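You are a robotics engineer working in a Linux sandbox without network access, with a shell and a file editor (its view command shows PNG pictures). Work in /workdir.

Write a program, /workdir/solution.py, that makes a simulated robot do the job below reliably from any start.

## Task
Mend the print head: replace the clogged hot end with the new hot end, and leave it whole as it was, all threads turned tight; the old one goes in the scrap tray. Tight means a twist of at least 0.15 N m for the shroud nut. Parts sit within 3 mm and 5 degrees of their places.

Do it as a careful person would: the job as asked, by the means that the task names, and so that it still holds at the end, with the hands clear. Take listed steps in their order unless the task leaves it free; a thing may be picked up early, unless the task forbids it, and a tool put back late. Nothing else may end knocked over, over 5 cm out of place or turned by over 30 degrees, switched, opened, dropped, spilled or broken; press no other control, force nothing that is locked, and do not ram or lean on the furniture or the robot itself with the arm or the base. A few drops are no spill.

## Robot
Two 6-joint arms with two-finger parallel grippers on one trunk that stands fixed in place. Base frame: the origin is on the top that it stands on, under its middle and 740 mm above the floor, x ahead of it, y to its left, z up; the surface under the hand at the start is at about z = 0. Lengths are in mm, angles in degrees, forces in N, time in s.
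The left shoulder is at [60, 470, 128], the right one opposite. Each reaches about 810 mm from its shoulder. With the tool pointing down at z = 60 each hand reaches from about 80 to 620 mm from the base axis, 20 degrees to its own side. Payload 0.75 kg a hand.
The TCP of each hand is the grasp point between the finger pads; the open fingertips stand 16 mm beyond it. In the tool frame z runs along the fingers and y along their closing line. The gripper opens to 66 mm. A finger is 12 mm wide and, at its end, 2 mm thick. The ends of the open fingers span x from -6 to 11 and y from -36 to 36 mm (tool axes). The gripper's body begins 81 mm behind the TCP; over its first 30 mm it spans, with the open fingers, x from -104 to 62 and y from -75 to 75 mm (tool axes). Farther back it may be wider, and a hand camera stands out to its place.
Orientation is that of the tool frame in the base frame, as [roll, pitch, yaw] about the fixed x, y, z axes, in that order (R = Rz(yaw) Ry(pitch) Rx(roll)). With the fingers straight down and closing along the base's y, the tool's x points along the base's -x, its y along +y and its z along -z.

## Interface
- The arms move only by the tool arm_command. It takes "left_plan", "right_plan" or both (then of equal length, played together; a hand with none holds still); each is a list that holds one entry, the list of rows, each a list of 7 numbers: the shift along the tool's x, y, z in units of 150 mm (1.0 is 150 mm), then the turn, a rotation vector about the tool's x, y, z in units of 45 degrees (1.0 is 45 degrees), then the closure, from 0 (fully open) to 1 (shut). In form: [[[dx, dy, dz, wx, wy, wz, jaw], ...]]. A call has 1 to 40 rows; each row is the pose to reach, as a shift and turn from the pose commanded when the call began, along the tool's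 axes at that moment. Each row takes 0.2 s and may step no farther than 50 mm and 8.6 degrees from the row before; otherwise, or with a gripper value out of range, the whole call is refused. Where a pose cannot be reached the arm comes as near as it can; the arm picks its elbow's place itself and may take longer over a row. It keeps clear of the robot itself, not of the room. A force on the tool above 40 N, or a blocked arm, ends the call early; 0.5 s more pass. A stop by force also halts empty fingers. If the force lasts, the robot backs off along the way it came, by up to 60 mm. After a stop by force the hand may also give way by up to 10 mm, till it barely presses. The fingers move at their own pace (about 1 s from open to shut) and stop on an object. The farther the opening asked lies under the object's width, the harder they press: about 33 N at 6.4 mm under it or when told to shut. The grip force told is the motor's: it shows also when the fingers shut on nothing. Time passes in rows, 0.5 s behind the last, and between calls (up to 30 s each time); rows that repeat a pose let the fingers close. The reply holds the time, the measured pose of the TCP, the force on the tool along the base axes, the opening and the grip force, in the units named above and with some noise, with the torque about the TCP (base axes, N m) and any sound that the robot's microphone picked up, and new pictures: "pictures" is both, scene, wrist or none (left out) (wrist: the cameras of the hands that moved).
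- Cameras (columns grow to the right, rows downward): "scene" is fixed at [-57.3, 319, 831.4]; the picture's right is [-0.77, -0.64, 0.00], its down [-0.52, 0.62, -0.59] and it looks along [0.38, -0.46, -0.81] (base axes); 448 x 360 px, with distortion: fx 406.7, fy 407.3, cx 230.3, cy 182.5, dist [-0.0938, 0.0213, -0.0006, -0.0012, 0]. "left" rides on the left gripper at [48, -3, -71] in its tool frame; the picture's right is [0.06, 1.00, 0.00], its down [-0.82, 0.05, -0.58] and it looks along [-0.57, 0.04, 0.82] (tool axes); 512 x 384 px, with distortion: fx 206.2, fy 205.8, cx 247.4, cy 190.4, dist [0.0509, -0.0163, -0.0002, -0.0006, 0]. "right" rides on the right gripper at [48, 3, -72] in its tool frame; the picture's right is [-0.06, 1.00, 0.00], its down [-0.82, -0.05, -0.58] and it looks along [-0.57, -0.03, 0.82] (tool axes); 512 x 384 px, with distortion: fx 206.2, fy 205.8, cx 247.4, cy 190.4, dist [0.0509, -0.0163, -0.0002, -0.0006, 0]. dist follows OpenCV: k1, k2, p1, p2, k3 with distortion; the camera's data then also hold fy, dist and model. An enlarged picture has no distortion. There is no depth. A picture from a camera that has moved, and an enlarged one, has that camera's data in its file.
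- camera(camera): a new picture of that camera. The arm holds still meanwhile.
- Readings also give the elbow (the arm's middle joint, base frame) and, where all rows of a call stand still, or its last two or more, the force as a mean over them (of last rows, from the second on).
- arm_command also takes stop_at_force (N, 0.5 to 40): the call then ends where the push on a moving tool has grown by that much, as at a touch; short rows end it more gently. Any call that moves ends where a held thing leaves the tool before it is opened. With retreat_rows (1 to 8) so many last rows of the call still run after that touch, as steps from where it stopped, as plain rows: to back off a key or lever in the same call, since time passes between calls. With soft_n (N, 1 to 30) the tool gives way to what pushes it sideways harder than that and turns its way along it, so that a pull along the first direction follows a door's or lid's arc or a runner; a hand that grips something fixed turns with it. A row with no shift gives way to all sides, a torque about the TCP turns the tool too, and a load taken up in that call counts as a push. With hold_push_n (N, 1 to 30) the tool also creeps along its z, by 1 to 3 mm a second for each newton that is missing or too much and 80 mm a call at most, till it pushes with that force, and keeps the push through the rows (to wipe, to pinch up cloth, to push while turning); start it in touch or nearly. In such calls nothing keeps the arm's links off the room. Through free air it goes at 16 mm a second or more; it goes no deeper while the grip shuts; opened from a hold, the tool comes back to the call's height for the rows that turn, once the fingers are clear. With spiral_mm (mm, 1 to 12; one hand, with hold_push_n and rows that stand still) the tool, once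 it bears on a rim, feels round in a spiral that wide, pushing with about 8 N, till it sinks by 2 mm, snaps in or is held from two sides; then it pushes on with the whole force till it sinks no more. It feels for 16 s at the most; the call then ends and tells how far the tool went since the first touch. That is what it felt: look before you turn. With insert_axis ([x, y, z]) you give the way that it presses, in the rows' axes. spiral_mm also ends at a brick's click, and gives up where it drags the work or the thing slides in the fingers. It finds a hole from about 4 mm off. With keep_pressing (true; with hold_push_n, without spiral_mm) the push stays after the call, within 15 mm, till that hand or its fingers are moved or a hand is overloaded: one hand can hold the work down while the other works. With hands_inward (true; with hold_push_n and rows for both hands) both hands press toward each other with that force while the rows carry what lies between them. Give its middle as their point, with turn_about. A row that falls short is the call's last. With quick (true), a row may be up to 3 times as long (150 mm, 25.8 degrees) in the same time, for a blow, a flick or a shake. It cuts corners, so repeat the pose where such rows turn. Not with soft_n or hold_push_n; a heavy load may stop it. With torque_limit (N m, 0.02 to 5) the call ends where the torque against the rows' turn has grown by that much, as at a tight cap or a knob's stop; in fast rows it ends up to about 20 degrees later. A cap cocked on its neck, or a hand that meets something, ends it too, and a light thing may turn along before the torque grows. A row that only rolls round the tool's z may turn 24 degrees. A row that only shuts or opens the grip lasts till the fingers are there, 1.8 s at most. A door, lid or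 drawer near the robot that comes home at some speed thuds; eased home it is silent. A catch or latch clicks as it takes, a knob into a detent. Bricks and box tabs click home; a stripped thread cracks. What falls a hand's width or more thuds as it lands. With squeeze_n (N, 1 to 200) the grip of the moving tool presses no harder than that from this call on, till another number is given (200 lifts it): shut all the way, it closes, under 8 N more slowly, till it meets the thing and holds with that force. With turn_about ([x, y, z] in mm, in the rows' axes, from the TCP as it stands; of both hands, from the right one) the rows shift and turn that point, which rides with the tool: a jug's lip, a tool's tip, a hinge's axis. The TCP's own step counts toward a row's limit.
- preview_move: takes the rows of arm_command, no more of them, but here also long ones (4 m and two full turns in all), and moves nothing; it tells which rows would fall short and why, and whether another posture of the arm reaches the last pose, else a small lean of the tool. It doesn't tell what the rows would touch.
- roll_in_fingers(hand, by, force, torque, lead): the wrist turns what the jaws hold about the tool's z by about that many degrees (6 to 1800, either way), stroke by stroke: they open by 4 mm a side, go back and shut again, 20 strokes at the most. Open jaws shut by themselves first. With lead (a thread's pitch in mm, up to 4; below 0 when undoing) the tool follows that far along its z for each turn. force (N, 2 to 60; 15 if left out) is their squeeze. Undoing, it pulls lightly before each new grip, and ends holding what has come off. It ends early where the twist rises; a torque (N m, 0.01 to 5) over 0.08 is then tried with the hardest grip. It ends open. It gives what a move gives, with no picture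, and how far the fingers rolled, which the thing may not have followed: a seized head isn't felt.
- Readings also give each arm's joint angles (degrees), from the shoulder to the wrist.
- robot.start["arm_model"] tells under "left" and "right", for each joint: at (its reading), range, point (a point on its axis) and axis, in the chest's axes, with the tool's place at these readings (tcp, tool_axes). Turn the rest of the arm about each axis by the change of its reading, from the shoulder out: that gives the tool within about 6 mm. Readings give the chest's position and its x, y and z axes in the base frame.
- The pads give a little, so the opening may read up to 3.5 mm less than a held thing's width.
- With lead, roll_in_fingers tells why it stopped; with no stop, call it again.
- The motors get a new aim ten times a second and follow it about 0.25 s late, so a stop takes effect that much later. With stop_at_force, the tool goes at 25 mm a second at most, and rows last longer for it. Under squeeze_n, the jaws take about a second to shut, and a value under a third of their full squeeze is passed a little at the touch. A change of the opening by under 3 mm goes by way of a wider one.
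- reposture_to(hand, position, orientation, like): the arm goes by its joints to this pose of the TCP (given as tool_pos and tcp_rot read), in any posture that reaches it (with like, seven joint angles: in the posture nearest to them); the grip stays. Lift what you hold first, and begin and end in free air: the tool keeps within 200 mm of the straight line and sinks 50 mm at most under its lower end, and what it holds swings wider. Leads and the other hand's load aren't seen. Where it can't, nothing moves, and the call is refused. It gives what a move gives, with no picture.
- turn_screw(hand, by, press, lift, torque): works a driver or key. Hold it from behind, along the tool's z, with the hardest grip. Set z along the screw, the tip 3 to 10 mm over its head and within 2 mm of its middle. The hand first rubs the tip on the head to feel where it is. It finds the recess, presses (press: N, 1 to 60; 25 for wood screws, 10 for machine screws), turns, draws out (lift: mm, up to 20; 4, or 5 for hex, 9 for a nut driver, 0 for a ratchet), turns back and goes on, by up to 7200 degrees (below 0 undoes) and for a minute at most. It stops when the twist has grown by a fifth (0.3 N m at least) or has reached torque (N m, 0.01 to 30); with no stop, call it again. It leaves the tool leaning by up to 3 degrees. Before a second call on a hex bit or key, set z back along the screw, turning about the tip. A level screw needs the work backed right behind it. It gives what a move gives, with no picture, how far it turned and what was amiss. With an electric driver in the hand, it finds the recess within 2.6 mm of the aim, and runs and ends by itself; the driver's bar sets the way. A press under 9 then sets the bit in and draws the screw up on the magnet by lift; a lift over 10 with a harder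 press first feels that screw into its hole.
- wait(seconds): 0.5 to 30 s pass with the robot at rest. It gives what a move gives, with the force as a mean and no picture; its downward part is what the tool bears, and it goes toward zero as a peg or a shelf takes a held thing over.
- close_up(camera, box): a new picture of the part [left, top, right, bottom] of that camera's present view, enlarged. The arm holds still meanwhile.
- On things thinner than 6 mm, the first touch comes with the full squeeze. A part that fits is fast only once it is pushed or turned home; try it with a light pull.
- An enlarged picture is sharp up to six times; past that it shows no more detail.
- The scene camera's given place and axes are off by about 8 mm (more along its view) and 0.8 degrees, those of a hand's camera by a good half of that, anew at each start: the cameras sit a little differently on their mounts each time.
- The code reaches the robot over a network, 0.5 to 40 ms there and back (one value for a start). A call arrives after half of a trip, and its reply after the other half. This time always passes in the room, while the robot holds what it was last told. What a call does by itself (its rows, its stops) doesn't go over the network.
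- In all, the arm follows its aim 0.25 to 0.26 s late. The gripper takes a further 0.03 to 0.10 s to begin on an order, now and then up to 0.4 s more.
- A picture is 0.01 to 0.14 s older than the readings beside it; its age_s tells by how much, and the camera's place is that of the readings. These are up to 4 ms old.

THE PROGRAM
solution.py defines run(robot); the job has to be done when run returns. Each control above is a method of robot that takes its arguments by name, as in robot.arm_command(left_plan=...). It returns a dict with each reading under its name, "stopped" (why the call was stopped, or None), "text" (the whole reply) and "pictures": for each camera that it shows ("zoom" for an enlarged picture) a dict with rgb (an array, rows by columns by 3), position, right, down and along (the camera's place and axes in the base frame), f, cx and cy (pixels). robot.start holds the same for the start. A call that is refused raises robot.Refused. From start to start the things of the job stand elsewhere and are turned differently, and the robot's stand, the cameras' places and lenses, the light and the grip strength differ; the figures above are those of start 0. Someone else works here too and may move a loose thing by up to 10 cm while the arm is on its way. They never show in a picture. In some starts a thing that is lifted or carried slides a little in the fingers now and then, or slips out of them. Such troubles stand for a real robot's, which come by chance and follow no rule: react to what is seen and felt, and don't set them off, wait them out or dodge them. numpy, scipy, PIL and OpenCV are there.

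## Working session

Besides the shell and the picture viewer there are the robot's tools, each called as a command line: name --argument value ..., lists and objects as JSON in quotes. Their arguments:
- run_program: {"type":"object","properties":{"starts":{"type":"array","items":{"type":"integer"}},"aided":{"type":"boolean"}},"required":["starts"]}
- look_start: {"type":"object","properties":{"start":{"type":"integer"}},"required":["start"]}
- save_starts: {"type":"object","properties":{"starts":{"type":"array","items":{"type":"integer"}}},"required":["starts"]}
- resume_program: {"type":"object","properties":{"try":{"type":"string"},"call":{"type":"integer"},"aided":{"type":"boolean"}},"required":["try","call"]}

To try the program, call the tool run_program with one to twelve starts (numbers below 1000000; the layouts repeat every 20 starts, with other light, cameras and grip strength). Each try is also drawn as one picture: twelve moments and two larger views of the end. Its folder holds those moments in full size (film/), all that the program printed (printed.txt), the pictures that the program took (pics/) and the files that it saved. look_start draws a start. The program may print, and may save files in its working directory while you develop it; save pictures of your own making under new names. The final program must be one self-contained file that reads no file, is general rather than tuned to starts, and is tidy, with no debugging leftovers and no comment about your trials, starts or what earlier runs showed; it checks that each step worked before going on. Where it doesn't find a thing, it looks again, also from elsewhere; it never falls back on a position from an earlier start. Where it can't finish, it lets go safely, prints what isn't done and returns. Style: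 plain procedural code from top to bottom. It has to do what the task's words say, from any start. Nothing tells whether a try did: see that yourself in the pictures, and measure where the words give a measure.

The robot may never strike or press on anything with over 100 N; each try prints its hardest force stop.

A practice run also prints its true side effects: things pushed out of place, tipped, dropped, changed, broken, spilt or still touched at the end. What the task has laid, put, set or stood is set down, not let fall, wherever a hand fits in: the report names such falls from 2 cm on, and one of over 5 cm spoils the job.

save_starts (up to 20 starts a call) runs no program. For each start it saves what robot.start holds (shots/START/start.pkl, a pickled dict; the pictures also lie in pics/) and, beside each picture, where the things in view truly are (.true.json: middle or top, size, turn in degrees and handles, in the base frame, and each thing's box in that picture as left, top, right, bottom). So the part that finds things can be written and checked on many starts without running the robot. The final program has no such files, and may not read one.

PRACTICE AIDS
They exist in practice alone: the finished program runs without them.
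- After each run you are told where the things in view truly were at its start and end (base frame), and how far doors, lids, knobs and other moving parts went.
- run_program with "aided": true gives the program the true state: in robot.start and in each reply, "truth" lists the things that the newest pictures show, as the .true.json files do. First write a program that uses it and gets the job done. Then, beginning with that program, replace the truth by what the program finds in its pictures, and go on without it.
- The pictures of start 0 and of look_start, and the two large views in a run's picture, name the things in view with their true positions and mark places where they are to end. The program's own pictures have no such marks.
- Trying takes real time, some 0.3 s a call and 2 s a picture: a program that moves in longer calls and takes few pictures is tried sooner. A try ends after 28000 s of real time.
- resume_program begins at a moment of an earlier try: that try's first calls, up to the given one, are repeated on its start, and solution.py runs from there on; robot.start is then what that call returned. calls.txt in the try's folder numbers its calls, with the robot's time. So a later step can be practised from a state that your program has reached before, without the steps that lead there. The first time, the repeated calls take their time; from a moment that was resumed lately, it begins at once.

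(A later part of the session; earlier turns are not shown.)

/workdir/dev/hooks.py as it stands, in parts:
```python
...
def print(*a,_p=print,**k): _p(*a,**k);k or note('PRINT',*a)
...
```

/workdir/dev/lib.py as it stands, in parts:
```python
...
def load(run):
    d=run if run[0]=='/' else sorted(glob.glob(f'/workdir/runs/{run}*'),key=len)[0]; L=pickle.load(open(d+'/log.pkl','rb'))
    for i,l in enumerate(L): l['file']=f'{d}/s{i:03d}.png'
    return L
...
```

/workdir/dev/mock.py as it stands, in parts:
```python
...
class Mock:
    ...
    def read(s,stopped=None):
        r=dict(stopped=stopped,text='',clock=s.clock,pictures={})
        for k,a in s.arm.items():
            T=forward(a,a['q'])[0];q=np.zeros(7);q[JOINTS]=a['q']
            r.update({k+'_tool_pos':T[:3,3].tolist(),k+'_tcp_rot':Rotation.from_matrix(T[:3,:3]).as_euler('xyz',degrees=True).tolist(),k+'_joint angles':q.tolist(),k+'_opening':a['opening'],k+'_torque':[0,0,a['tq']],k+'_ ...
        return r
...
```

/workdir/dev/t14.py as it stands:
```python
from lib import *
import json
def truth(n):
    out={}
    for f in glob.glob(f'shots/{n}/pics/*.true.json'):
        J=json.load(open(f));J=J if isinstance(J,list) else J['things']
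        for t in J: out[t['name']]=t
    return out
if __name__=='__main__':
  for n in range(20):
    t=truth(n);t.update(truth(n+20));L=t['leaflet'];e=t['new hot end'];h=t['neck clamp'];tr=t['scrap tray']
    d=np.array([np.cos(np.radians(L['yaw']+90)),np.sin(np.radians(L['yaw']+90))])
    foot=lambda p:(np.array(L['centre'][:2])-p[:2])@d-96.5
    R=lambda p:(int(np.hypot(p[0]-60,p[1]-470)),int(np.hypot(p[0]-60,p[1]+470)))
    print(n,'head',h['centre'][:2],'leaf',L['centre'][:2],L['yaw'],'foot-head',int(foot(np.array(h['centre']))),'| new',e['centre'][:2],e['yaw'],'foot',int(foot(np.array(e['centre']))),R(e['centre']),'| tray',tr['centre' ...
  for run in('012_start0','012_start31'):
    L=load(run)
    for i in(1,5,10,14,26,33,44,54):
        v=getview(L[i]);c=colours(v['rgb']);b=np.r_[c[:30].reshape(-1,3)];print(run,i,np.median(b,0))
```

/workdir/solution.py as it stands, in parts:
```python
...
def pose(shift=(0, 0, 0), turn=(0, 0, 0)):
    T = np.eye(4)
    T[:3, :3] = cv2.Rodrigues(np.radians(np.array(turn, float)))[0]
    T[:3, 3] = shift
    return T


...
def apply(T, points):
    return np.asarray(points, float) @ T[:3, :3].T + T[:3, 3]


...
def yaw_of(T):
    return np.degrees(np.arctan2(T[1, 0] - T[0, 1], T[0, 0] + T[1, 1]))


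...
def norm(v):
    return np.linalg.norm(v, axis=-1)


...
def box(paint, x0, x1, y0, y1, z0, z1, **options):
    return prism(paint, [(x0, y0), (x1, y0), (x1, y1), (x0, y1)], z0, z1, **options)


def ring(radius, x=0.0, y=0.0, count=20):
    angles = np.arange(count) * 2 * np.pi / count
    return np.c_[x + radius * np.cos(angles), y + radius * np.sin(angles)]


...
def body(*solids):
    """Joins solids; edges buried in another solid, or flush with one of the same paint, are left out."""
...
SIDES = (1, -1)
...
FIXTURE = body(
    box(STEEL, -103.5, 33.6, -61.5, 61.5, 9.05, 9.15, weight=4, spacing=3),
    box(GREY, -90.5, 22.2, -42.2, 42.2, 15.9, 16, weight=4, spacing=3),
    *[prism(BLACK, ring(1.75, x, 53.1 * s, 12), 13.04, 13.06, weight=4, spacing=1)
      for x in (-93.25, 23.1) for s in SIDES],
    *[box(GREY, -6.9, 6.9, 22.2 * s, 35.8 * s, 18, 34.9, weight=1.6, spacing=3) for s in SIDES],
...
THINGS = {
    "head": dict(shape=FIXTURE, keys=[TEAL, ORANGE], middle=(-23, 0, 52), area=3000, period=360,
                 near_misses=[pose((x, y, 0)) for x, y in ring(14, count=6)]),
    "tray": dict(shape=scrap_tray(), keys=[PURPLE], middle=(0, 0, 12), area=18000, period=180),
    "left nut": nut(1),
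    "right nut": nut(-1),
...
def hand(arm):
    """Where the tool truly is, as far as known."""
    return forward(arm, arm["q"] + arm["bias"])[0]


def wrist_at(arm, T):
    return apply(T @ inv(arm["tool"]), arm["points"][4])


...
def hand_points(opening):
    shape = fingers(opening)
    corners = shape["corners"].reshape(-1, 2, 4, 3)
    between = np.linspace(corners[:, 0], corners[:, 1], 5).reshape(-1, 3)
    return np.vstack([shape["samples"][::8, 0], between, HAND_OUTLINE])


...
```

run_program --starts '[112,113,114,115,116,117,118,119,123,128,125,120]'

```text
start 112: the program ran to its end; ended at 1011 s after 541 calls; force stops 0; side effects: none; picture: runs/033_start112/film.png
truly, at the start (base frame, mm): new hot end middle [289.0, -123.0, 11.0], turned 87.0 degrees; neck clamp middle [357.0, 10.0, 43.0], turned -90.0 degrees; cooling fan middle [329.0, 10.0, 46.0], turned -90.0 degrees; fan shroud middle [332.0, 10.0, 46.0], turned -90.0 degrees; shroud nut middle [357.0, 39.0, 62.0], turned -90.0 degrees; shroud nut middle [357.0, -19.0, 62.0], turned -90.0 degrees; clogged hot end middle [325.0, 10.0, 29.0], turned -90.0 degrees; scrap top [352.0, -297.0, 4.0], turned -91.0 degrees; scrap tray middle [352.0, -297.0, 12.0], turned -91.0 degrees; leaflet middle [576.0, 39.0, 133.0], turned -101.0 degrees
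truly, at the end (base frame, mm): new hot end middle [325.0, 10.0, 29.0], turned -90.0 degrees; neck clamp middle [357.0, 10.0, 43.0], turned -90.0 degrees; cooling fan middle [329.0, 10.0, 46.0], turned -90.0 degrees; fan shroud middle [333.0, 9.0, 46.0], turned -90.0 degrees; shroud nut middle [357.0, 39.0, 62.0], turned 95.0 degrees; shroud nut middle [357.0, -19.0, 62.0], turned -109.0 degrees; clogged hot end middle [346.0, -296.0, 15.0], turned -92.0 degrees; scrap top [353.0, -297.0, 4.0], turned -91.0 degrees; scrap tray middle [353.0, -297.0, 12.0], turned -91.0 degrees
The print head is mended.

start 113: the program ran to its end; ended at 1055 s after 575 calls; force stops 0; side effects: none; picture: runs/033_start113/film.png
truly, at the start (base frame, mm): new hot end middle [332.0, -68.0, 11.0], turned -119.0 degrees; neck clamp middle [257.0, 60.0, 43.0], turned -90.0 degrees; cooling fan middle [229.0, 60.0, 46.0], turned -90.0 degrees; fan shroud middle [232.0, 60.0, 46.0], turned -90.0 degrees; shroud nut middle [257.0, 89.0, 62.0], turned -90.0 degrees; shroud nut middle [257.0, 31.0, 62.0], turned -90.0 degrees; clogged hot end middle [225.0, 60.0, 29.0], turned -90.0 degrees; scrap top [307.0, -206.0, 4.0], turned -79.0 degrees; leaflet middle [512.0, 46.0, 133.0], turned -91.0 degrees; scrap tray middle [307.0, -206.0, 12.0], turned -79.0 degrees
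truly, at the end (base frame, mm): new hot end middle [225.0, 60.0, 29.0], turned -90.0 degrees; neck clamp middle [257.0, 60.0, 43.0], turned -90.0 degrees; cooling fan middle [229.0, 60.0, 46.0], turned -90.0 degrees; fan shroud middle [233.0, 60.0, 46.0], turned -90.0 degrees; shroud nut middle [257.0, 89.0, 62.0], turned 74.0 degrees; shroud nut middle [257.0, 31.0, 62.0], turned 156.0 degrees; clogged hot end middle [302.0, -205.0, 15.0], turned -79.0 degrees; scrap top [308.0, -205.0, 4.0], turned -79.0 degrees; scrap tray middle [308.0, -205.0, 12.0], turned -79.0 degrees
Setback: the fan has slipped.
The print head is mended.

start 114: the program ran to its end; ended at 1023 s after 544 calls; force stops 0; side effects: none; picture: runs/033_start114/film.png
truly, at the start (base frame, mm): new hot end middle [318.0, -69.0, 11.0], turned 37.0 degrees; neck clamp middle [307.0, 60.0, 43.0], turned -90.0 degrees; cooling fan middle [279.0, 60.0, 46.0], turned -90.0 degrees; fan shroud middle [282.0, 60.0, 46.0], turned -90.0 degrees; shroud nut middle [307.0, 89.0, 62.0], turned -90.0 degrees; shroud nut middle [307.0, 31.0, 62.0], turned -90.0 degrees; clogged hot end middle [275.0, 60.0, 29.0], turned -90.0 degrees; scrap top [182.0, -85.0, 4.0], turned -173.0 degrees; scrap tray middle [182.0, -85.0, 12.0], turned -173.0 degrees; leaflet middle [566.0, 61.0, 133.0], turned -93.0 degrees
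truly, at the end (base frame, mm): new hot end middle [275.0, 60.0, 29.0], turned -90.0 degrees; neck clamp middle [307.0, 60.0, 43.0], turned -90.0 degrees; cooling fan middle [279.0, 60.0, 46.0], turned -90.0 degrees; fan shroud middle [283.0, 60.0, 46.0], turned -90.0 degrees; shroud nut middle [307.0, 89.0, 62.0], turned -42.0 degrees; shroud nut middle [307.0, 31.0, 62.0], turned 174.0 degrees; clogged hot end middle [181.0, -80.0, 15.0], turned -173.0 degrees; scrap top [182.0, -85.0, 4.0], turned -173.0 degrees; scrap tray middle [182.0, -85.0, 12.0], turned -173.0 degrees
Setback: the clogged hot end lies elsewhere now.
The print head is mended.

start 115: the program ran to its end; ended at 979 s after 528 calls; force stops 0; side effects: none; picture: runs/033_start115/film.png
truly, at the start (base frame, mm): new hot end middle [351.0, 27.0, 11.0], turned 25.0 degrees; neck clamp middle [257.0, 60.0, 43.0], turned -90.0 degrees; cooling fan middle [229.0, 60.0, 46.0], turned -90.0 degrees; fan shroud middle [232.0, 60.0, 46.0], turned -90.0 degrees; shroud nut middle [257.0, 89.0, 62.0], turned -90.0 degrees; shroud nut middle [257.0, 31.0, 62.0], turned -90.0 degrees; clogged hot end middle [225.0, 60.0, 29.0], turned -90.0 degrees; scrap top [189.0, -295.0, 4.0], turned -79.0 degrees; leaflet middle [529.0, 84.0, 133.0], turned -89.0 degrees; scrap tray middle [189.0, -295.0, 12.0], turned -79.0 degrees
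truly, at the end (base frame, mm): new hot end middle [225.0, 60.0, 29.0], turned -90.0 degrees; neck clamp middle [257.0, 60.0, 43.0], turned -90.0 degrees; cooling fan middle [229.0, 60.0, 46.0], turned -90.0 degrees; fan shroud middle [233.0, 60.0, 46.0], turned -90.0 degrees; shroud nut middle [257.0, 89.0, 62.0], turned 87.0 degrees; shroud nut middle [257.0, 31.0, 62.0], turned 115.0 degrees; clogged hot end middle [185.0, -295.0, 15.0], turned -79.0 degrees; scrap top [190.0, -294.0, 4.0], turned -79.0 degrees; scrap tray middle [190.0, -294.0, 12.0], turned -79.0 degrees; leaflet middle [529.0, 84.0, 133.0], turned -89.0 degrees
The print head is mended.

start 116: the program ran to its end; ended at 1030 s after 563 calls; force stops 0; side effects: none; picture: runs/033_start116/film.png
truly, at the start (base frame, mm): new hot end middle [304.0, -132.0, 11.0], turned -121.0 degrees; neck clamp middle [357.0, 60.0, 43.0], turned -90.0 degrees; cooling fan middle [329.0, 60.0, 46.0], turned -90.0 degrees; fan shroud middle [332.0, 60.0, 46.0], turned -90.0 degrees; shroud nut middle [357.0, 89.0, 62.0], turned -90.0 degrees; shroud nut middle [357.0, 31.0, 62.0], turned -90.0 degrees; clogged hot end middle [325.0, 60.0, 29.0], turned -90.0 degrees; scrap top [301.0, -278.0, 4.0], turned -56.0 degrees; scrap tray middle [301.0, -278.0, 12.0], turned -56.0 degrees; leaflet middle [609.0, -33.0, 133.0], turned -89.0 degrees
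truly, at the end (base frame, mm): new hot end middle [325.0, 60.0, 29.0], turned -90.0 degrees; neck clamp middle [357.0, 60.0, 43.0], turned -90.0 degrees; cooling fan middle [329.0, 60.0, 46.0], turned -90.0 degrees; fan shroud middle [333.0, 59.0, 46.0], turned -90.0 degrees; shroud nut middle [357.0, 89.0, 62.0], turned 133.0 degrees; shroud nut middle [357.0, 31.0, 62.0], turned 42.0 degrees; clogged hot end middle [305.0, -275.0, 15.0], turned 124.0 degrees; scrap top [302.0, -278.0, 4.0], turned -56.0 degrees; scrap tray middle [302.0, -278.0, 12.0], turned -56.0 degrees
The print head is mended.

start 117: the program ran to its end; ended at 981 s after 511 calls; force stops 0; side effects: none; picture: runs/033_start117/film.png
truly, at the start (base frame, mm): new hot end middle [433.0, 62.0, 11.0], turned 157.0 degrees; neck clamp middle [357.0, 60.0, 43.0], turned -90.0 degrees; cooling fan middle [329.0, 60.0, 46.0], turned -90.0 degrees; fan shroud middle [332.0, 60.0, 46.0], turned -90.0 degrees; shroud nut middle [357.0, 89.0, 62.0], turned -90.0 degrees; shroud nut middle [357.0, 31.0, 62.0], turned -90.0 degrees; clogged hot end middle [325.0, 60.0, 29.0], turned -90.0 degrees; scrap top [155.0, -101.0, 4.0], turned -142.0 degrees; scrap tray middle [155.0, -101.0, 12.0], turned -142.0 degrees; leaflet middle [577.0, 139.0, 133.0], turned -89.0 degrees
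truly, at the end (base frame, mm): new hot end middle [325.0, 60.0, 29.0], turned -90.0 degrees; neck clamp middle [357.0, 60.0, 43.0], turned -90.0 degrees; cooling fan middle [329.0, 60.0, 46.0], turned -90.0 degrees; fan shroud middle [332.0, 60.0, 46.0], turned -90.0 degrees; shroud nut middle [357.0, 89.0, 62.0], turned -42.0 degrees; shroud nut middle [357.0, 31.0, 62.0], turned 137.0 degrees; clogged hot end middle [153.0, -98.0, 15.0], turned -142.0 degrees; scrap top [155.0, -100.0, 4.0], turned -142.0 degrees; scrap tray middle [155.0, -100.0, 12.0], turned -142.0 degrees; leaflet middle [577.0, 139.0, 133.0], turned -89.0 degrees
Setback: the shroud lies elsewhere now.
The print head is mended.

start 118: the program ran to its end; ended at 1008 s after 540 calls; force stops 0; side effects: none; picture: runs/033_start118/film.png
truly, at the start (base frame, mm): new hot end middle [48.0, -104.0, 11.0], turned 173.0 degrees; neck clamp middle [257.0, 10.0, 43.0], turned -90.0 degrees; cooling fan middle [229.0, 10.0, 46.0], turned -90.0 degrees; fan shroud middle [232.0, 10.0, 46.0], turned -90.0 degrees; shroud nut middle [257.0, 39.0, 62.0], turned -90.0 degrees; shroud nut middle [257.0, -19.0, 62.0], turned -90.0 degrees; clogged hot end middle [225.0, 10.0, 29.0], turned -90.0 degrees; scrap top [310.0, -160.0, 4.0], turned -33.0 degrees; scrap tray middle [310.0, -160.0, 12.0], turned -33.0 degrees; leaflet middle [547.0, 0.0, 133.0], turned -90.0 degrees
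truly, at the end (base frame, mm): new hot end middle [225.0, 10.0, 29.0], turned -90.0 degrees; neck clamp middle [257.0, 10.0, 43.0], turned -90.0 degrees; cooling fan middle [229.0, 10.0, 46.0], turned -90.0 degrees; fan shroud middle [232.0, 10.0, 46.0], turned -90.0 degrees; shroud nut middle [257.0, 39.0, 62.0], turned 166.0 degrees; shroud nut middle [257.0, -19.0, 62.0], turned 113.0 degrees; clogged hot end middle [312.0, -157.0, 15.0], turned 147.0 degrees; scrap top [310.0, -160.0, 4.0], turned -33.0 degrees; scrap tray middle [310.0, -160.0, 12.0], turned -33.0 degrees
Setback: the right nut isn't where it was.
The print head is mended.

start 119: the program ran to its end; ended at 1033 s after 525 calls; force stops 0; side effects: none; picture: runs/033_start119/film.png
truly, at the start (base frame, mm): new hot end middle [125.0, -89.0, 11.0], turned -45.0 degrees; neck clamp middle [307.0, 60.0, 43.0], turned -90.0 degrees; cooling fan middle [279.0, 60.0, 46.0], turned -90.0 degrees; fan shroud middle [282.0, 60.0, 46.0], turned -90.0 degrees; shroud nut middle [307.0, 89.0, 62.0], turned -90.0 degrees; shroud nut middle [307.0, 31.0, 62.0], turned -90.0 degrees; clogged hot end middle [275.0, 60.0, 29.0], turned -90.0 degrees; scrap top [329.0, -262.0, 4.0], turned -85.0 degrees; leaflet middle [524.0, 185.0, 133.0], turned -92.0 degrees; scrap tray middle [329.0, -262.0, 12.0], turned -85.0 degrees
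truly, at the end (base frame, mm): new hot end middle [275.0, 60.0, 29.0], turned -90.0 degrees; neck clamp middle [307.0, 60.0, 43.0], turned -90.0 degrees; cooling fan middle [279.0, 60.0, 46.0], turned -90.0 degrees; fan shroud middle [282.0, 60.0, 46.0], turned -90.0 degrees; shroud nut middle [307.0, 89.0, 62.0], turned -46.0 degrees; shroud nut middle [307.0, 31.0, 62.0], turned -179.0 degrees; clogged hot end middle [325.0, -260.0, 15.0], turned -85.0 degrees; scrap top [329.0, -262.0, 4.0], turned -85.0 degrees; scrap tray middle [329.0, -262.0, 12.0], turned -85.0 degrees; leaflet middle [524.0, 185.0, 133.0], turned -92.0 degrees
Setback: the right nut lies elsewhere now.
The print head is mended.

start 123: the program ran to its end; ended at 964 s after 509 calls; force stops 0; side effects: none; picture: runs/033_start123/film.png
truly, at the start (base frame, mm): new hot end middle [354.0, 105.0, 11.0], turned -20.0 degrees; neck clamp middle [257.0, 60.0, 43.0], turned -90.0 degrees; cooling fan middle [229.0, 60.0, 46.0], turned -90.0 degrees; fan shroud middle [232.0, 60.0, 46.0], turned -90.0 degrees; shroud nut middle [257.0, 89.0, 62.0], turned -90.0 degrees; shroud nut middle [257.0, 31.0, 62.0], turned -90.0 degrees; clogged hot end middle [225.0, 60.0, 29.0], turned -90.0 degrees; scrap top [263.0, -162.0, 4.0], turned 163.0 degrees; leaflet middle [516.0, -8.0, 133.0], turned -89.0 degrees; scrap tray middle [263.0, -162.0, 12.0], turned 163.0 degrees
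truly, at the end (base frame, mm): new hot end middle [225.0, 60.0, 29.0], turned -90.0 degrees; neck clamp middle [257.0, 60.0, 43.0], turned -90.0 degrees; cooling fan middle [229.0, 60.0, 46.0], turned -90.0 degrees; fan shroud middle [233.0, 60.0, 46.0], turned -90.0 degrees; shroud nut middle [257.0, 89.0, 62.0], turned -4.0 degrees; shroud nut middle [257.0, 31.0, 62.0], turned 124.0 degrees; clogged hot end middle [264.0, -157.0, 15.0], turned 163.0 degrees; scrap top [263.0, -162.0, 4.0], turned 163.0 degrees; scrap tray middle [263.0, -162.0, 12.0], turned 163.0 degrees
The print head is mended.

start 128: the program ran to its end; ended at 1059 s after 567 calls; force stops 0; side effects: none; picture: runs/033_start128/film.png
truly, at the start (base frame, mm): new hot end middle [279.0, -74.0, 11.0], turned -66.0 degrees; neck clamp middle [307.0, 60.0, 43.0], turned -90.0 degrees; cooling fan middle [279.0, 60.0, 46.0], turned -90.0 degrees; fan shroud middle [282.0, 60.0, 46.0], turned -90.0 degrees; shroud nut middle [307.0, 89.0, 62.0], turned -90.0 degrees; shroud nut middle [307.0, 31.0, 62.0], turned -90.0 degrees; clogged hot end middle [275.0, 60.0, 29.0], turned -90.0 degrees; scrap top [324.0, -219.0, 4.0], turned -91.0 degrees; scrap tray middle [324.0, -219.0, 12.0], turned -91.0 degrees; leaflet middle [544.0, 155.0, 133.0], turned -95.0 degrees
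truly, at the end (base frame, mm): new hot end middle [275.0, 60.0, 29.0], turned -90.0 degrees; neck clamp middle [307.0, 60.0, 43.0], turned -90.0 degrees; cooling fan middle [279.0, 60.0, 46.0], turned -90.0 degrees; fan shroud middle [283.0, 60.0, 46.0], turned -90.0 degrees; shroud nut middle [307.0, 89.0, 62.0], turned 92.0 degrees; shroud nut middle [307.0, 31.0, 62.0], turned 174.0 degrees; clogged hot end middle [321.0, -217.0, 15.0], turned -91.0 degrees; scrap top [325.0, -218.0, 4.0], turned -91.0 degrees; scrap tray middle [325.0, -218.0, 12.0], turned -91.0 degrees; leaflet middle [544.0, 155.0, 133.0], turned -95.0 degrees
Setback: the fan lies elsewhere now.
The print head is mended.

start 125: the program ran to its end; ended at 1012 s after 513 calls; force stops 0; side effects: none; picture: runs/033_start125/film.png
truly, at the start (base frame, mm): new hot end middle [195.0, -86.0, 11.0], turned -82.0 degrees; neck clamp middle [207.0, 60.0, 43.0], turned -90.0 degrees; fan shroud middle [182.0, 60.0, 46.0], turned -90.0 degrees; shroud nut middle [207.0, 89.0, 62.0], turned -90.0 degrees; shroud nut middle [207.0, 31.0, 62.0], turned -90.0 degrees; clogged hot end middle [175.0, 60.0, 29.0], turned -90.0 degrees; scrap top [30.0, -167.0, 4.0], turned 147.0 degrees; leaflet middle [400.0, 5.0, 133.0], turned -94.0 degrees; scrap tray middle [30.0, -167.0, 12.0], turned 147.0 degrees
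truly, at the end (base frame, mm): new hot end middle [175.0, 60.0, 29.0], turned -90.0 degrees; neck clamp middle [207.0, 60.0, 43.0], turned -90.0 degrees; fan shroud middle [183.0, 61.0, 46.0], turned -90.0 degrees; shroud nut middle [207.0, 89.0, 62.0], turned 11.0 degrees; shroud nut middle [207.0, 31.0, 62.0], turned 159.0 degrees; clogged hot end middle [27.0, -171.0, 15.0], turned -33.0 degrees; scrap top [30.0, -167.0, 4.0], turned 147.0 degrees; scrap tray middle [30.0, -167.0, 12.0], turned 147.0 degrees; leaflet middle [400.0, 5.0, 133.0], turned -94.0 degrees
The print head is mended.

start 120: the program ran to its end; ended at 1067 s after 581 calls; force stops 0; side effects: none; picture: runs/033_start120/film.png
truly, at the start (base frame, mm): new hot end middle [399.0, -24.0, 11.0], turned 178.0 degrees; neck clamp middle [307.0, 60.0, 43.0], turned -90.0 degrees; cooling fan middle [279.0, 60.0, 46.0], turned -90.0 degrees; fan shroud middle [282.0, 60.0, 46.0], turned -90.0 degrees; shroud nut middle [307.0, 89.0, 62.0], turned -90.0 degrees; shroud nut middle [307.0, 31.0, 62.0], turned -90.0 degrees; clogged hot end middle [275.0, 60.0, 29.0], turned -90.0 degrees; scrap top [252.0, -220.0, 4.0], turned -117.0 degrees; scrap tray middle [252.0, -220.0, 12.0], turned -117.0 degrees; leaflet middle [566.0, 5.0, 133.0], turned -94.0 degrees
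truly, at the end (base frame, mm): new hot end middle [275.0, 60.0, 29.0], turned -90.0 degrees; neck clamp middle [307.0, 60.0, 43.0], turned -89.0 degrees; cooling fan middle [279.0, 60.0, 46.0], turned -90.0 degrees; fan shroud middle [282.0, 60.0, 46.0], turned -90.0 degrees; shroud nut middle [307.0, 89.0, 62.0], turned -55.0 degrees; shroud nut middle [307.0, 31.0, 62.0], turned 120.0 degrees; clogged hot end middle [251.0, -216.0, 15.0], turned -117.0 degrees; scrap top [253.0, -220.0, 4.0], turned -117.0 degrees; scrap tray middle [253.0, -220.0, 12.0], turned -117.0 degrees
Setback: the right nut lies elsewhere now.
The print head is mended.
```

```bash
cd /workdir; for s in 033_start113 033_start114 033_start118 032_start111 033_start117 033_start128; do echo "== $s"; grep -B7 -A3 "PRINT Setback" runs/$s/notes.txt | cut -c1-175; done
```

```text
== 033_start113
[324 614s] measure #93 head(table) 0.89 -> [ 0.   0.2 -0.1] [-0.   0.1  0. ]
[325 616s] move l [232.2  64.5  72.8] [   0.8    0.1 -179.7] err [ 0.1  1.8 -1.9] 
[326 617s] move l [233.5  61.7  75.9] [   1.1   -0.7 -179.7] err [ 1.4 -1.   1.2] 
[327 618s] move l [231.7  63.8  74.1] [   0.5    0.1 -179.8] err [-0.4  1.1 -0.6] 
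[331 624s] settle err [ 0.4 -0.2 -0. ] [-0.1 -0.2 -0. ]
[332 624s] measure #94 fan(left) 0.93 o0.85 -> [-0.1 -0.1 -5.9] [-0.5  2.3  0.2]
[332 624s] !! mount the fan has slipped
[332 624s] PRINT Setback: the fan has slipped.
[334 627s] move l [231.   63.9 116.5] [   1.2   -0.7 -179.5] err [-1.3  1.2  1.5] F[0.8, -1.5, -0.7] T[0.01, 0.05, -0.01] op 38.8 ff 30.8
[335 632s] move l [258.9 235.8  56. ] [   2.8    1.5 -134.2] err [-2.2 -0.1  0.5] 
[335 632s] settle err [-2.2 -0.2  0.5] [-0.2  0.   0.2]
== 033_start114
[215 425s] measure #63 clogged hot end(None) 0.49 0.87 o0.88 -> [ 2.8 -0.9 -2.5] [-19.5   0.6   2.3]
[215 425s] measure #63 clogged hot end(None) 0.43 0.52 0.54 0.4 -> NONE
[215 425s] measure #63 clogged hot end(None) 0.56 0.54 0.46 0.61 o0.80 -> [ 2.2  3.4 -6.8] [ 13.7  -6.4 -11.1]
[215 425s] measure #63 clogged hot end(None) 0.44 0.52 0.54 0.39 -> NONE
[215 425s] measure #63 clogged hot end(None) 0.34 0.33 0.3 0.33 -> NONE
[215 425s] measure #63 clogged hot end(None) 0.33 0.3 0.46 0.28 -> NONE
[215 425s] !! pick_up the clogged hot end lies elsewhere now
[215 425s] PRINT Setback: the clogged hot end lies elsewhere now.
[216 443s] move r [148.9  28.1 115.9] [-0.3 -1.  -0.4] err [ 0.2 -1.   0.9] F[1.1, 6.2, 1.2] T[-0.15, 0.03, 0.04] op 66.0 ff 0.0
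[217 446s] move r [108.7  43.9  80.4] [-0.1 -0.5  1.5] err [0.2 0.3 4.1] 
[217 446s] settle err [0.3 0.2 4.1] [-0.1 -0.5 -0.1]
== 033_start118
[434 796s] STEP True
[434 796s] CHECKPOINT screw_down right nut
[435 800s] move l [202.9 369.8 200.5] [-0.8 -0.5 -0.1] err [-7.1 -0.2  0.5] 
[436 804s] move r [ 204.8 -102.5   73.1] [ 0.5 -0.5 16.8] err [-1.4  0.6  4.4] 
[436 804s] settle err [-1.3  0.8  4.4] [ 0.6 -0.4  0.1]
[437 804s] measure #121 right nut(table) 0.0 0.0 0.0 0.0 -> NONE
[438 804s] !! pick_up the right nut isn't where it was
[438 804s] PRINT Setback: the right nut isn't where it was.
[439 807s] move r [ 204.6 -101.3  117.2] [ 1.  -0.7 16.9] err [-0.2  1.2  2.2] F[0.1, 0.7, 0.5] T[-0.08, -0.02, 0.0] op 66.1 ff 0.0
[440 810s] move r [ 203.7 -102.2  170.3] [0.4 0.2 0.1] err [-1.8  1.2  0.3] 
[440 810s] settle err [-1.8  1.3  0.3] [0.4 0.2 0.1]
== 032_start111
[215 430s] measure #66 clogged hot end(None) 0.51 0.6 0.85 o0.84 -> [-10.2  -0.2 -11. ] [-8.9 17.4  4.7]
[215 430s] measure #66 clogged hot end(None) 0.5 0.54 0.86 o0.84 -> [-10.    4.4  -9.4] [11.1 16.6  4.7]
[215 430s] measure #66 clogged hot end(None) 0.74 0.84 o0.84 -> [ -1.6   5.  -10.6] [ 11.9 -16.8 -10.1]
[215 430s] measure #66 clogged hot end(None) 0.86 o0.84 -> [ -0.3   1.9 -11.5] [ -8.  -18.5 -10. ]
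[215 430s] measure #66 clogged hot end(None) 0.43 0.35 0.28 0.43 -> NONE
[215 430s] measure #66 clogged hot end(None) 0.25 0.27 0.24 0.3 -> NONE
[215 430s] !! pick_up the clogged hot end lies elsewhere now
[215 430s] PRINT Setback: the clogged hot end lies elsewhere now.
[216 453s] move r [191.2 -46.5 114.1] [ -1.4   0.2 178.8] err [ 0.8 -0.6 -0.9] F[-0.1, -0.2, -0.3] T[-0.1, -0.04, 0.02] op 65.9 ff 0.1
[218 461s] move r [148.2 -18.7  70.6] [-0.4 -0.1  4. ] err [ 0.6  0.5 -5.5] 
[218 461s] settle err [ 0.6  0.4 -5.5] [-0.4 -0.1  0.2]
== 033_start117
[307 588s] measure #97 shroud(None) 0.34 0.6 0.3 0.73 o0.88 -> [ 6.   8.6 -6.2] [20.1  0.2  1. ]
[307 588s] measure #97 shroud(None) 0.32 0.3 0.3 0.3 -> NONE
[307 588s] measure #97 shroud(None) 0.25 0.21 0.28 0.24 -> NONE
[307 588s] measure #97 shroud(None) 0.17 0.23 0.17 0.17 -> NONE
[307 588s] measure #97 shroud(None) 0.2 0.2 0.19 0.2 -> NONE
[307 588s] measure #97 shroud(None) 0.28 0.31 0.28 0.25 -> NONE
[307 588s] !! pick_up the shroud lies elsewhere now
[307 588s] PRINT Setback: the shroud lies elsewhere now.
[308 599s] move l [245.8 191.6 116.9] [   0.3   -1.9 -179.9] err [-0.6 -1.1  1.9] F[0.6, -0.5, 2.1] T[0.08, 0.05, 0.02] op 65.9 ff 0.2
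[309 602s] move l [283.  263.   74.3] [   0.4   -1.1 -179. ] err [ 0.8 -3.4  3.6] 
[309 602s] settle err [ 0.9 -3.6  3.6] [-0.7 -0.2  0. ]
== 033_start128
[312 603s] measure #93 fan(None) 0.7 0.62 -> NONE
[312 603s] measure #93 fan(None) 0.77 0.65 o0.86 -> [-1.9 -5.1 -8.9] [ -9.5 -16.9  -0. ]
[312 603s] measure #93 fan(None) 0.56 0.77 o0.67 -> [-6.5 -5.4  7.3] [0.6 4.8 0.4]
[312 603s] measure #93 fan(None) 0.43 0.47 -> NONE
[312 603s] measure #93 fan(None) 0.72 0.76 o0.86 -> [ 7.2 -1.3 -8.7] [  7.5 -17.9  14.6]
[312 603s] measure #93 fan(None) 0.51 0.65 o0.86 -> [  4.3  -3.  -14.8] [-42.3  -0.7   0.1]
[312 603s] !! pick_up the fan lies elsewhere now
[312 603s] PRINT Setback: the fan lies elsewhere now.
[313 613s] move l [292.4 234.4 116.7] [  -0.5   -1.6 -134.6] err [-0.4 -1.4  1.7] F[1.7, -1.8, 1.0] T[0.09, 0.04, -0.03] op 66.0 ff 0.0
[314 616s] move l [324.8 201.   65.7] [  -0.2   -0.8 -134.5] err [-1.5  2.7  2.8] 
[314 616s] settle err [-1.5  2.6  2.8] [-0.6 -0.1  0.1]
```

```bash
cd /workdir/dev; cat mock.py; nproc; free -g | head -2; ls
```

```text
"""Kinematic stand-in for the robot, to catch logic errors offline: python dev/mock.py START [events]"""
import os,sys
os.environ['OMP_NUM_THREADS']='1';os.environ['OPENBLAS_NUM_THREADS']='1'
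os.chdir('/workdir')
from lib import *
from t14 import truth
LOBE=body(prism(ORANGE,ring(10.49+.47*np.cos(np.arange(48)*np.pi/3),count=48)[[-2,-1,0,1,2,22,23,24,25,26]],4.2,13.67),prism(ORANGE,ring(10.05,count=24),4.2,13.67))
class Mock:
    class Refused(Exception): pass
    def __init__(s,n,events=None):
        s.start=pickle.load(open(f'shots/{n}/start.pkl','rb'));s.start.pop('truth',None);t=truth(n);t.update(truth((n+20)%40));s.rng=np.random.default_rng(n)
        s.H=pose((*t['neck clamp']['centre'][:2],0));s.clock=0;s.events=events;s.n=0
        s.T={k:s.H@v['home'] for k,v in THINGS.items() if 'home' in v};s.T['head']=s.H
        e=t['new hot end'];s.T['new hot end']=pose(e['centre'],(0,0,e['yaw']+90))@pose((4,0,-11))
        e=t['scrap tray'];s.T['tray']=pose((*e['centre'][:2],0),(0,0,e['yaw']))
        s.arm={k:make_arm(s,k) for k in('left','right')};s.th={'left nut':0.,'right nut':0.}
        for a in s.arm.values(): a.update(bias=s.rng.normal(0,1,6)*[.4,.4,.4,1,1,1],held=None,tq=0.)
    def read(s,stopped=None):
        r=dict(stopped=stopped,text='',clock=s.clock,pictures={})
        for k,a in s.arm.items():
            T=forward(a,a['q'])[0];q=np.zeros(7);q[JOINTS]=a['q']
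            r.update({k+'_tool_pos':T[:3,3].tolist(),k+'_tcp_rot':Rotation.from_matrix(T[:3,:3]).as_euler('xyz',degrees=True).tolist(),k+'_joint angles':q.tolist(),k+'_opening':a['opening'],k+'_torque':[0,0,a['tq']],k+'_wrist_force':[0,0,0],k+'_finger_force':0})
        return r
    def wait(s,seconds): s.clock+=seconds;return s.read()
    def drop(s,a):
        n=a['held'];a['held']=None;T=s.T[n];h=s.H@THINGS[n]['home'];e=inv(h)@T
        if norm(e[:2,3])<3: s.T[n]=h@pose((0,0,min(5,s.th.get(n,0))),(0,0,yaw_of(e) if n in s.th else 0));return
        k=np.abs(T[2,:3]).argmax();up=T[:3,k]*np.sign(T[2,k]);c=apply(T,THINGS[n]['shape']['corners']).mean(0)
        T=pose(c,unit(np.cross(up,(0,0,1)))*np.degrees(np.arccos(min(1,up[2]))))@pose(-c)@T
        z=4*(np.abs((inv(s.T['tray'])@T)[:2,3])<(50,70)).all()-apply(T,THINGS[n]['shape']['corners'])[:,2].min()
        if z<-10 or z>8: print('MOCK fall',n,z)
        s.T[n]=raised(T,z)
        if n=='clamp' and T[2,2]<-.9: s.T[n]=s.T[n]@pose((0,0,15.9),(0,180,0))
    def arm_command(s,torque_limit=None,squeeze_n=None,**k):
        (name,rows),=[(a[:-5],b[0]) for a,b in k.items() if a.endswith('_plan')];a=s.arm[name];B=forward(a,a['aim'])[0];prev=np.eye(4);s.n+=1;stopped=None
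        assert 1<=len(rows)<=40
        for r in rows:
            X=pose(np.array(r[:3])*150,np.array(r[3:6])*45);d=inv(prev)@X;prev=X;w=turn_of(d)
            if norm(d[:3,3])>50 or (norm(w)>8.6 and not(norm(w[:2])<.01 and norm(w)<=24.01)): raise s.Refused('row too long %s %s'%(d[:3,3],w))
        for r in rows:
            X=B@pose(np.array(r[:3])*150,np.array(r[3:6])*45);a['aim']=solve(a,X,a['aim']);s.clock+=.2;before=hand(a)
            if abs(a['aim'][5])>175.5: print('MOCK q6 limit',a['aim'])
            c=a['aim']-a['sag'];a['q']=np.clip(a['q'],c-a['drag'],c+a['drag']);gap=66*(1-r[6])
            if a['held'] and gap>a['opening']: s.drop(a)
            if not a['held']:
                for n,t in THINGS.items():
                    if 'width' not in t: continue
                    c=apply(inv(before)@s.T[n],t['shape']['samples'][:,0]);c=c[(c[:,2]<16)&(np.abs(c[:,0]-3)<(9 if n=="shroud" else 21))]
                    if len(c) and abs(c[:,1].min()+c[:,1].max())<8 and c[:,0].min()<6 and c[:,0].max()>0:
                        w=np.ptp(c[:,1]);w=t['width'] if n=='shroud' or abs(w-t['width'])<3 else w
                        if gap<w<a['opening']: a.update(held=n,G=inv(before)@s.T[n],opening=w-.8);break
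                if not a['held']: a['opening']=gap;a['tq']=0.
            if a['held']:
                n=a['held'];T=hand(a)@a['G'];h=s.H@THINGS[n]['home'];e=inv(h)@T
                if n in s.th and norm(e[:2,3])<4 and (e[2,3]<6 or s.th[n]<4.8):
                    s.th[n]=min(5,s.th[n]+.8*yaw_of(hand(a)@inv(before))/360)
                    if s.th[n]<4.8 or e[2,3]<5:
                        T=raised(T,max(0,s.th[n])-e[2,3]);a['q']=solve(a,T@inv(a['G']),a['q']+a['bias'])-a['bias']
                    a['tq']=max(0,.3-s.th[n])*.55+(s.th[n]<0)*.2
                    if s.th[n]<0: T=T@pose(turn=(0,0,-s.th[n]*450));s.th[n]=0;a['G']=inv(hand(a))@T
                    if torque_limit and a['tq']>torque_limit: stopped='torque'
                elif n not in s.th and norm(e[:2,3])<4 and e[2,3]<0:
                    T=raised(T,-e[2,3]);a['q']=solve(a,T@inv(a['G']),a['q']+a['bias'])-a['bias']
                s.T[n]=T
            if s.events: stopped=s.events(s,a) or stopped
            if stopped: break
        s.clock+=.5
        return s.read(stopped)
    def close_up(s,camera,box):
        p=dict(s.start['pictures'][camera]);h,w=p['rgb'].shape[:2];z=w/(box[2]-box[0])
        p.update(f=p['f']*z,cx=(p['cx']-box[0])*z,cy=(p['cy']-box[1])*z);p.pop('dist');v=make_view(p)
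        sc=[(THINGS[n]['shape'],T) for n,T in s.T.items()]+[(LOBE,s.T[n]@pose(turn=(0,0,45*k))) for n in s.th for k in range(4)]
        if camera in s.arm: a=s.arm[camera];v['T']=hand(a)@a['mount'];sc.append((fingers(a['opening']),hand(a)))
        eye=v['T'][:3,3];rays=rays_of(v,np.stack(np.meshgrid(np.arange(w),np.arange(h)),-1));D=np.full((h,w),np.inf);C=np.tile(PAINTS[0],(h,w,1))
        for sh,T in sc:
            o=apply(inv(T),eye)
            for so in sh['solids']:
                px=project(v,apply(T,so['corners']));x0,y0=np.clip(px.min(0),0,(w,h)).astype(int);x1,y1=np.clip(px.max(0)+2,0,(w,h)).astype(int)
                if x1<=x0 or y1<=y0: continue
                sl=rays[y0:y1,x0:x1]@(T[:3,:3]@so['normals'].T)+1e-12;re=(so['offsets']-so['normals']@o)/sl;en=np.where(sl<0,re,0);f=en.argmax(-1);en=en.max(-1)
                hit=(en<np.where(sl>0,re,np.inf).min(-1))&(en<D[y0:y1,x0:x1]);D[y0:y1,x0:x1][hit]=en[hit]
                C[y0:y1,x0:x1][hit]=PAINTS[so['paint']]+np.outer((so['normals']@T[:3,:3].T@(.1,.15,.4))[f[hit]]-.3,(0,0,1))
        g=C[...,2]-(C[...,0]+C[...,1])/3
        p['rgb']=np.clip(cv2.GaussianBlur(np.exp(np.stack([g+C[...,0],g,g+C[...,1]],-1))-15,(0,0),.7),0,255).astype(np.uint8)
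        r=s.read();r['pictures']={'zoom':p};return r
if __name__=='__main__':
    n=int(sys.argv[1]);ev=None
    if len(sys.argv)>2: import events;ev=eval('events.'+sys.argv[2])
    m=Mock(n,ev);src=open('solution.py').read();d=f'/tmp/mock{n}';os.system(f'rm -rf {d};mkdir {d}');os.chdir(d);ns={};exec(compile(src,'/workdir/solution.py','exec'),ns);ns['run'](m)
    print('mock',n,'t %.0f calls %d'%(m.clock,m.n),{k:round(float(norm((inv(m.H@v['home'])@m.T[k])[:3,3])),1) for k,v in THINGS.items() if 'home' in v},'in tray',(inv(m.T['tray'])@m.T['clogged hot end'])[:3,3],m.th)
2
               total        used        free      shared  buff/cache   available
Mem:               3           0           2           0           1           3
P.pkl
P2.pkl
P3.pkl
b.sh
ba0.py
base.py
hooks.py
lib.py
m1.png
m2.png
m3.png
mock.py
model.py
model2.py
mont.py
mv.py
n.sh
ov.py
r5.pkl
sub.py
sum.sh
t1.py
t10.py
t11.py
t12.py
t13.py
t14.py
t15.py
t16.py
t17.py
t18.py
t19.py
t2.py
t20.py
t21.py
t22.py
t23.py
t24.py
t25.py
t26.py
t3.py
t4.py
t40.py
t41.py
t42.py
t43.py
t44.py
t45.py
t46.py
t47.py
t48.py
t49.py
t5.py
t50.py
t6.py
t7.py
t8.py
t9.py
tr.py
withck.sh
x1.py
x10.py
x11.py
x12.py
x13.py
x14.py
x15.py
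x16.py
x2.py
x3.py
x4.py
x5.py
x6.py
x7.py
x8.py
x9.py
```

```bash
cd /workdir; python - <<'EOF'
import json,glob,numpy as np
for s in range(20):
    d={}
    for f in glob.glob(f'shots/{s}/pics/*.true.json'):
        j=json.load(open(f))
        for t in (j if isinstance(j,list) else j.get('things',j)):
            d[t['name']]=t
    c=np.array(d['clogged hot end']['centre'][:2])
    out='%2d head %s'%(s,c)
    for n in('new hot end','scrap tray','leaflet'):
        t=d.get(n)
        if t: 
            r=np.array(t['centre'][:2])-c
            out+=' | %s rel %s r=%.0f yaw %.0f'%(n[:5],r,np.hypot(*r),t['yaw'])
    print(out)
print(d['leaflet'])
EOF
```

```text
 0 head [275.  60.] | new h rel [124. -84.] r=150 yaw 178 | scrap rel [ -23. -280.] r=281 yaw -117 | leafl rel [291. -55.] r=296 yaw -94
 1 head [275.  60.] | new h rel [ -13. -100.] r=101 yaw -129 | scrap rel [ -92. -249.] r=265 yaw 40 | leafl rel [257.  73.] r=267 yaw -84
 2 head [275.  60.] | new h rel [ 109. -181.] r=211 yaw 152 | scrap rel [ -70. -208.] r=219 yaw -115 | leafl rel [262.  21.] r=263 yaw -91
 3 head [225.  60.] | new h rel [129.  45.] r=137 yaw -20 | scrap rel [  38. -222.] r=225 yaw 163 | leafl rel [291. -68.] r=299 yaw -89
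 4 head [325.  60.] | new h rel [ 63. 143.] r=156 yaw -59 | scrap rel [  16. -236.] r=237 yaw -107 | leafl rel [283. -76.] r=293 yaw -90
 5 head [175.  60.] | new h rel [  20. -146.] r=147 yaw -82 | scrap rel [-145. -227.] r=269 yaw 147 | leafl rel [225. -55.] r=232 yaw -94
 6 head [225.  60.] | new h rel [ 104. -120.] r=159 yaw -54 | scrap rel [  53. -293.] r=298 yaw 153 | leafl rel [286. -36.] r=288 yaw -89
 7 head [325.  60.] | new h rel [-141. -101.] r=173 yaw 132 | scrap rel [ -63. -291.] r=298 yaw -78 | leafl rel [255. -16.] r=256 yaw -95
 8 head [275.  60.] | new h rel [   4. -134.] r=134 yaw -66 | scrap rel [  49. -279.] r=283 yaw -91 | leafl rel [269.  95.] r=285 yaw -95
 9 head [275.  60.] | new h rel [  19. -123.] r=124 yaw 96 | scrap rel [ -49. -275.] r=279 yaw -116 | leafl rel [ 306. -108.] r=324 yaw -91
10 head [275.  60.] | new h rel [144.  96.] r=173 yaw -5 | scrap rel [  42. -335.] r=338 yaw -127 | leafl rel [309. -59.] r=315 yaw -91
11 head [275.  60.] | new h rel [106. -75.] r=130 yaw -19 | scrap rel [  81. -346.] r=355 yaw -103 | leafl rel [252.  13.] r=252 yaw -92
12 head [325.  10.] | new h rel [ -36. -132.] r=137 yaw 87 | scrap rel [  27. -307.] r=308 yaw -91 | leafl rel [251.  29.] r=253 yaw -101
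13 head [225.  60.] | new h rel [ 107. -128.] r=167 yaw -119 | scrap rel [  82. -266.] r=278 yaw -79 | leafl rel [287. -14.] r=287 yaw -91
14 head [275.  60.] | new h rel [  43. -129.] r=136 yaw 37 | scrap rel [ -93. -145.] r=172 yaw -173 | leafl rel [291.   1.] r=291 yaw -93
15 head [225.  60.] | new h rel [126. -33.] r=130 yaw 25 | scrap rel [ -36. -355.] r=357 yaw -79 | leafl rel [304.  24.] r=305 yaw -89
16 head [325.  60.] | new h rel [ -21. -192.] r=193 yaw -121 | scrap rel [ -24. -338.] r=339 yaw -56 | leafl rel [284. -93.] r=299 yaw -89
17 head [325.  60.] | new h rel [108.   2.] r=108 yaw 157 | scrap rel [-170. -161.] r=234 yaw -142 | leafl rel [252.  79.] r=264 yaw -89
18 head [225.  10.] | new h rel [-177. -114.] r=211 yaw 173 | scrap rel [  85. -170.] r=190 yaw -33 | leafl rel [322. -10.] r=322 yaw -90
19 head [275.  60.] | new h rel [-150. -149.] r=211 yaw -45 | scrap rel [  54. -322.] r=326 yaw -85 | leafl rel [249. 125.] r=279 yaw -92
{'name': 'leaflet', 'centre': [524.0, 185.0, 133.0], 'size': [420.0, 193.0, 265.0], 'yaw': -92.0, 'tilt': 0, 'foot_top_z': [0.0, 265.0], 'box': [103, 136, 516, 392]}
```

```bash
cd /workdir/dev; cat > mock2.py <<'EOF'
"""Synthetic layouts on the kinematic stand-in, with clearance checks: python dev/mock2.py SEED..."""
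from mock import *
def poly(T,x0,x1,y0,y1): return apply(T,[(x0,y0,0),(x1,y0,0),(x1,y1,0),(x0,y1,0)])[:,:2].astype(np.float32)
def hits(a,b): return cv2.intersectConvexConvex(a,b)[0]>0
def layout(seed):
    r=np.random.default_rng(seed)
    c=np.array([r.choice([175,225,275,325,375]),r.choice([-40,10,60,110],p=[.15,.3,.3,.25])],float)
    H=pose((c[0]+32,c[1],0))
    while 1:
        L=pose((c[0]+r.uniform(225,322),c[1]+r.uniform(-110,125),0),(0,0,r.uniform(-11,8)))
        a=r.uniform(0,2*np.pi);E=pose((*(c+r.uniform(95,220)*np.array([np.cos(a),np.sin(a)])),0),(0,0,r.uniform(0,360)))@pose((4,0,0))
        a=np.radians(r.uniform(-140,-60))*(1 if r.random()<.85 else -1);Y=pose((*(c+r.uniform(170,360)*np.array([np.cos(a),np.sin(a)])),0),(0,0,r.uniform(0,360)))
        P=[poly(H,-104,34,-62,62),poly(L,-97,97,-210,210),poly(E,-64,56,-21,21),poly(Y,-65,65,-85,85)]
        fixed=[ring(55).astype(np.float32)]+[ring(135,60,470*s).astype(np.float32) for s in SIDES]
        if min(E[0,3],Y[0,3])<25: continue
        if any(hits(p,q) for i,p in enumerate(P) for q in P[:i]+fixed): continue
        return H,L,E,Y
def inside(shape,T,pts):
    q=apply(inv(T),pts)
    if (q.min(0)>shape['corners'].max(0)).any() or (q.max(0)<shape['corners'].min(0)).any(): return 0
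    return max(-(q@s['normals'].T-s['offsets']).max(1).min() for s in shape['solids'])
PLATE=body(box(0,-103.5,33.6,-61.5,61.5,-5,9.1),box(0,-90.5,22.2,-42.2,42.2,0,16),*FIXTURE['solids'][6:])
_hp={}
def check(s,a):
    T=hand(a);o=round(a['opening'])
    if o not in _hp: _hp[o]=np.vstack([hand_points(o),[(x,y,z) for x,y in ring(35,count=8) for z in(-150,-220)]])
    pts=apply(T,_hp[o]);W=s.worst
    def rec(k,v):
        if v>W.get(k,(-1e9,))[0]: W[k]=(round(float(v),1),round(s.clock))
    if a['held']: hp=apply(s.T[a['held']],THINGS[a['held']]['shape']['samples'][::3,0])
    q=apply(inv(s.L),np.vstack([pts,hp]) if a['held'] else pts);q=q[(np.abs(q[:,1])<210)&(q[:,2]<268)]
    if len(q) and s.clock>2: rec('leaflet',((q[:,0]+97)*.866-q[:,2]*.5).max())
    w=wrist_at(a,T);rec('trunk',max(40-norm(pts[:,:2]).min(),70-norm(np.linspace(a['points'][1],w,30)[:,:2]).min()))
    rec('table',-pts[:,2].min())
    if T[2,3]<130:
        for n,X in s.T.items():
            if n==a['held']: continue
            sh=PLATE if n=='head' else THINGS[n]['shape'];d=inside(sh,X,pts)
            if d>1: rec('fingers/'+n,d)
            if a['held'] and norm((s.T[a['held']]-s.H@THINGS[a['held']]['home'])[:2,3])>8:
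                d=inside(sh,X,hp)
                if d>.5: rec(a['held']+'/'+n,d)
if __name__=='__main__':
  src=open('/workdir/solution.py').read()
  for seed in map(int,sys.argv[1:]):
    os.chdir('/workdir');m=Mock(seed%20,check);m.H,m.L,E,Y=layout(seed);m.worst={}
    m.T={k:m.H@v['home'] for k,v in THINGS.items() if 'home' in v};m.T.update({'head':m.H,'new hot end':E,'tray':Y})
    print('== seed',seed,'head',m.H[:2,3],'new',E[:2,3].round(),round(yaw_of(E)),'tray',Y[:2,3].round(),round(yaw_of(Y)),'leaflet',m.L[:2,3].round(),flush=True)
    d=f'/tmp/mock{seed}';os.system(f'rm -rf {d};mkdir {d}');os.chdir(d);ns={};exec(compile(src,'/workdir/solution.py','exec'),ns);ns['run'](m)
    err=max(float(norm((inv(m.H@v['home'])@m.T[k])[:3,3])) for k,v in THINGS.items() if 'home' in v and k[:4]!='clog')
    print('   t %.0f err %.1f'%(m.clock,err),'in tray',(inv(m.T['tray'])@m.T['clogged hot end'])[:3,3].round(),{k:v for k,v in m.worst.items() if v[0]>-15 and (k!='table' or v[0]>6)},flush=True)
    if err<1: os.system(f'rm {d}/*.png {d}/*.pkl')
EOF
cd /workdir; (timeout 570 python dev/mock2.py 1000 1001 > /tmp/m_a.txt 2>&1 & timeout 570 python dev/mock2.py 1002 1003 > /tmp/m_b.txt 2>&1; wait); cat /tmp/m_a.txt /tmp/m_b.txt
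```

```text
== seed 1000 head [257.  60.] new [261. 184.] -59 tray [ 101. -115.] -123 leaflet [546. 160.]
The print head is mended.
   t 749 err 0.0 in tray [-0. -0.  4.] {'trunk': (2.2, 350), 'clogged hot end/tray': (1.8, 357)}
== seed 1001 head [407. -40.] new [431. 128.] 35 tray [ 255. -194.] -6 leaflet [618.  52.]
The print head is mended.
   t 744 err 0.0 in tray [0. 0. 4.] {'clogged hot end/tray': (1.7, 314)}
== seed 1002 head [357.  10.] new [413. 105.] -91 tray [ 244. -255.] 168 leaflet [574.  -5.]
MOCK fall left nut -55.07214426510856
Setback: the left nut doesn't come tight.
Setback: the left nut is nowhere to be seen.
Setback: the left nut is nowhere to be seen.
Setback: the left nut is nowhere to be seen.
Setback: the left nut is nowhere to be seen.
Setback: the left nut is nowhere to be seen.
Setback: the left nut is nowhere to be seen.
Setback: the left nut is nowhere to be seen.
Setback: the left nut is nowhere to be seen.
Setback: the left nut is nowhere to be seen.
Setback: the left nut is nowhere to be seen.
Setback: the left nut is nowhere to be seen.
Setback: the left nut is nowhere to be seen.
Setback: the left nut is nowhere to be seen.
Setback: the left nut is nowhere to be seen.
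Setback: the left nut is nowhere to be seen.
Setback: the left nut is nowhere to be seen.
Setback: the left nut is nowhere to be seen.
Setback: the left nut is nowhere to be seen.
Setback: the left nut is nowhere to be seen.
Not done: tighten the left nut; tighten the right nut; check the tray.
   t 2074 err 147.0 in tray [-0. -0.  4.] {'clogged hot end/tray': (1.7, 335)}
== seed 1003 head [257.  10.] new [ 199. -128.] -145 tray [ 323. -177.] 51 leaflet [498.  55.]
The print head is mended.
   t 721 err 0.0 in tray [-0.  0.  4.] {'clogged hot end/tray': (1.9, 326)}
```

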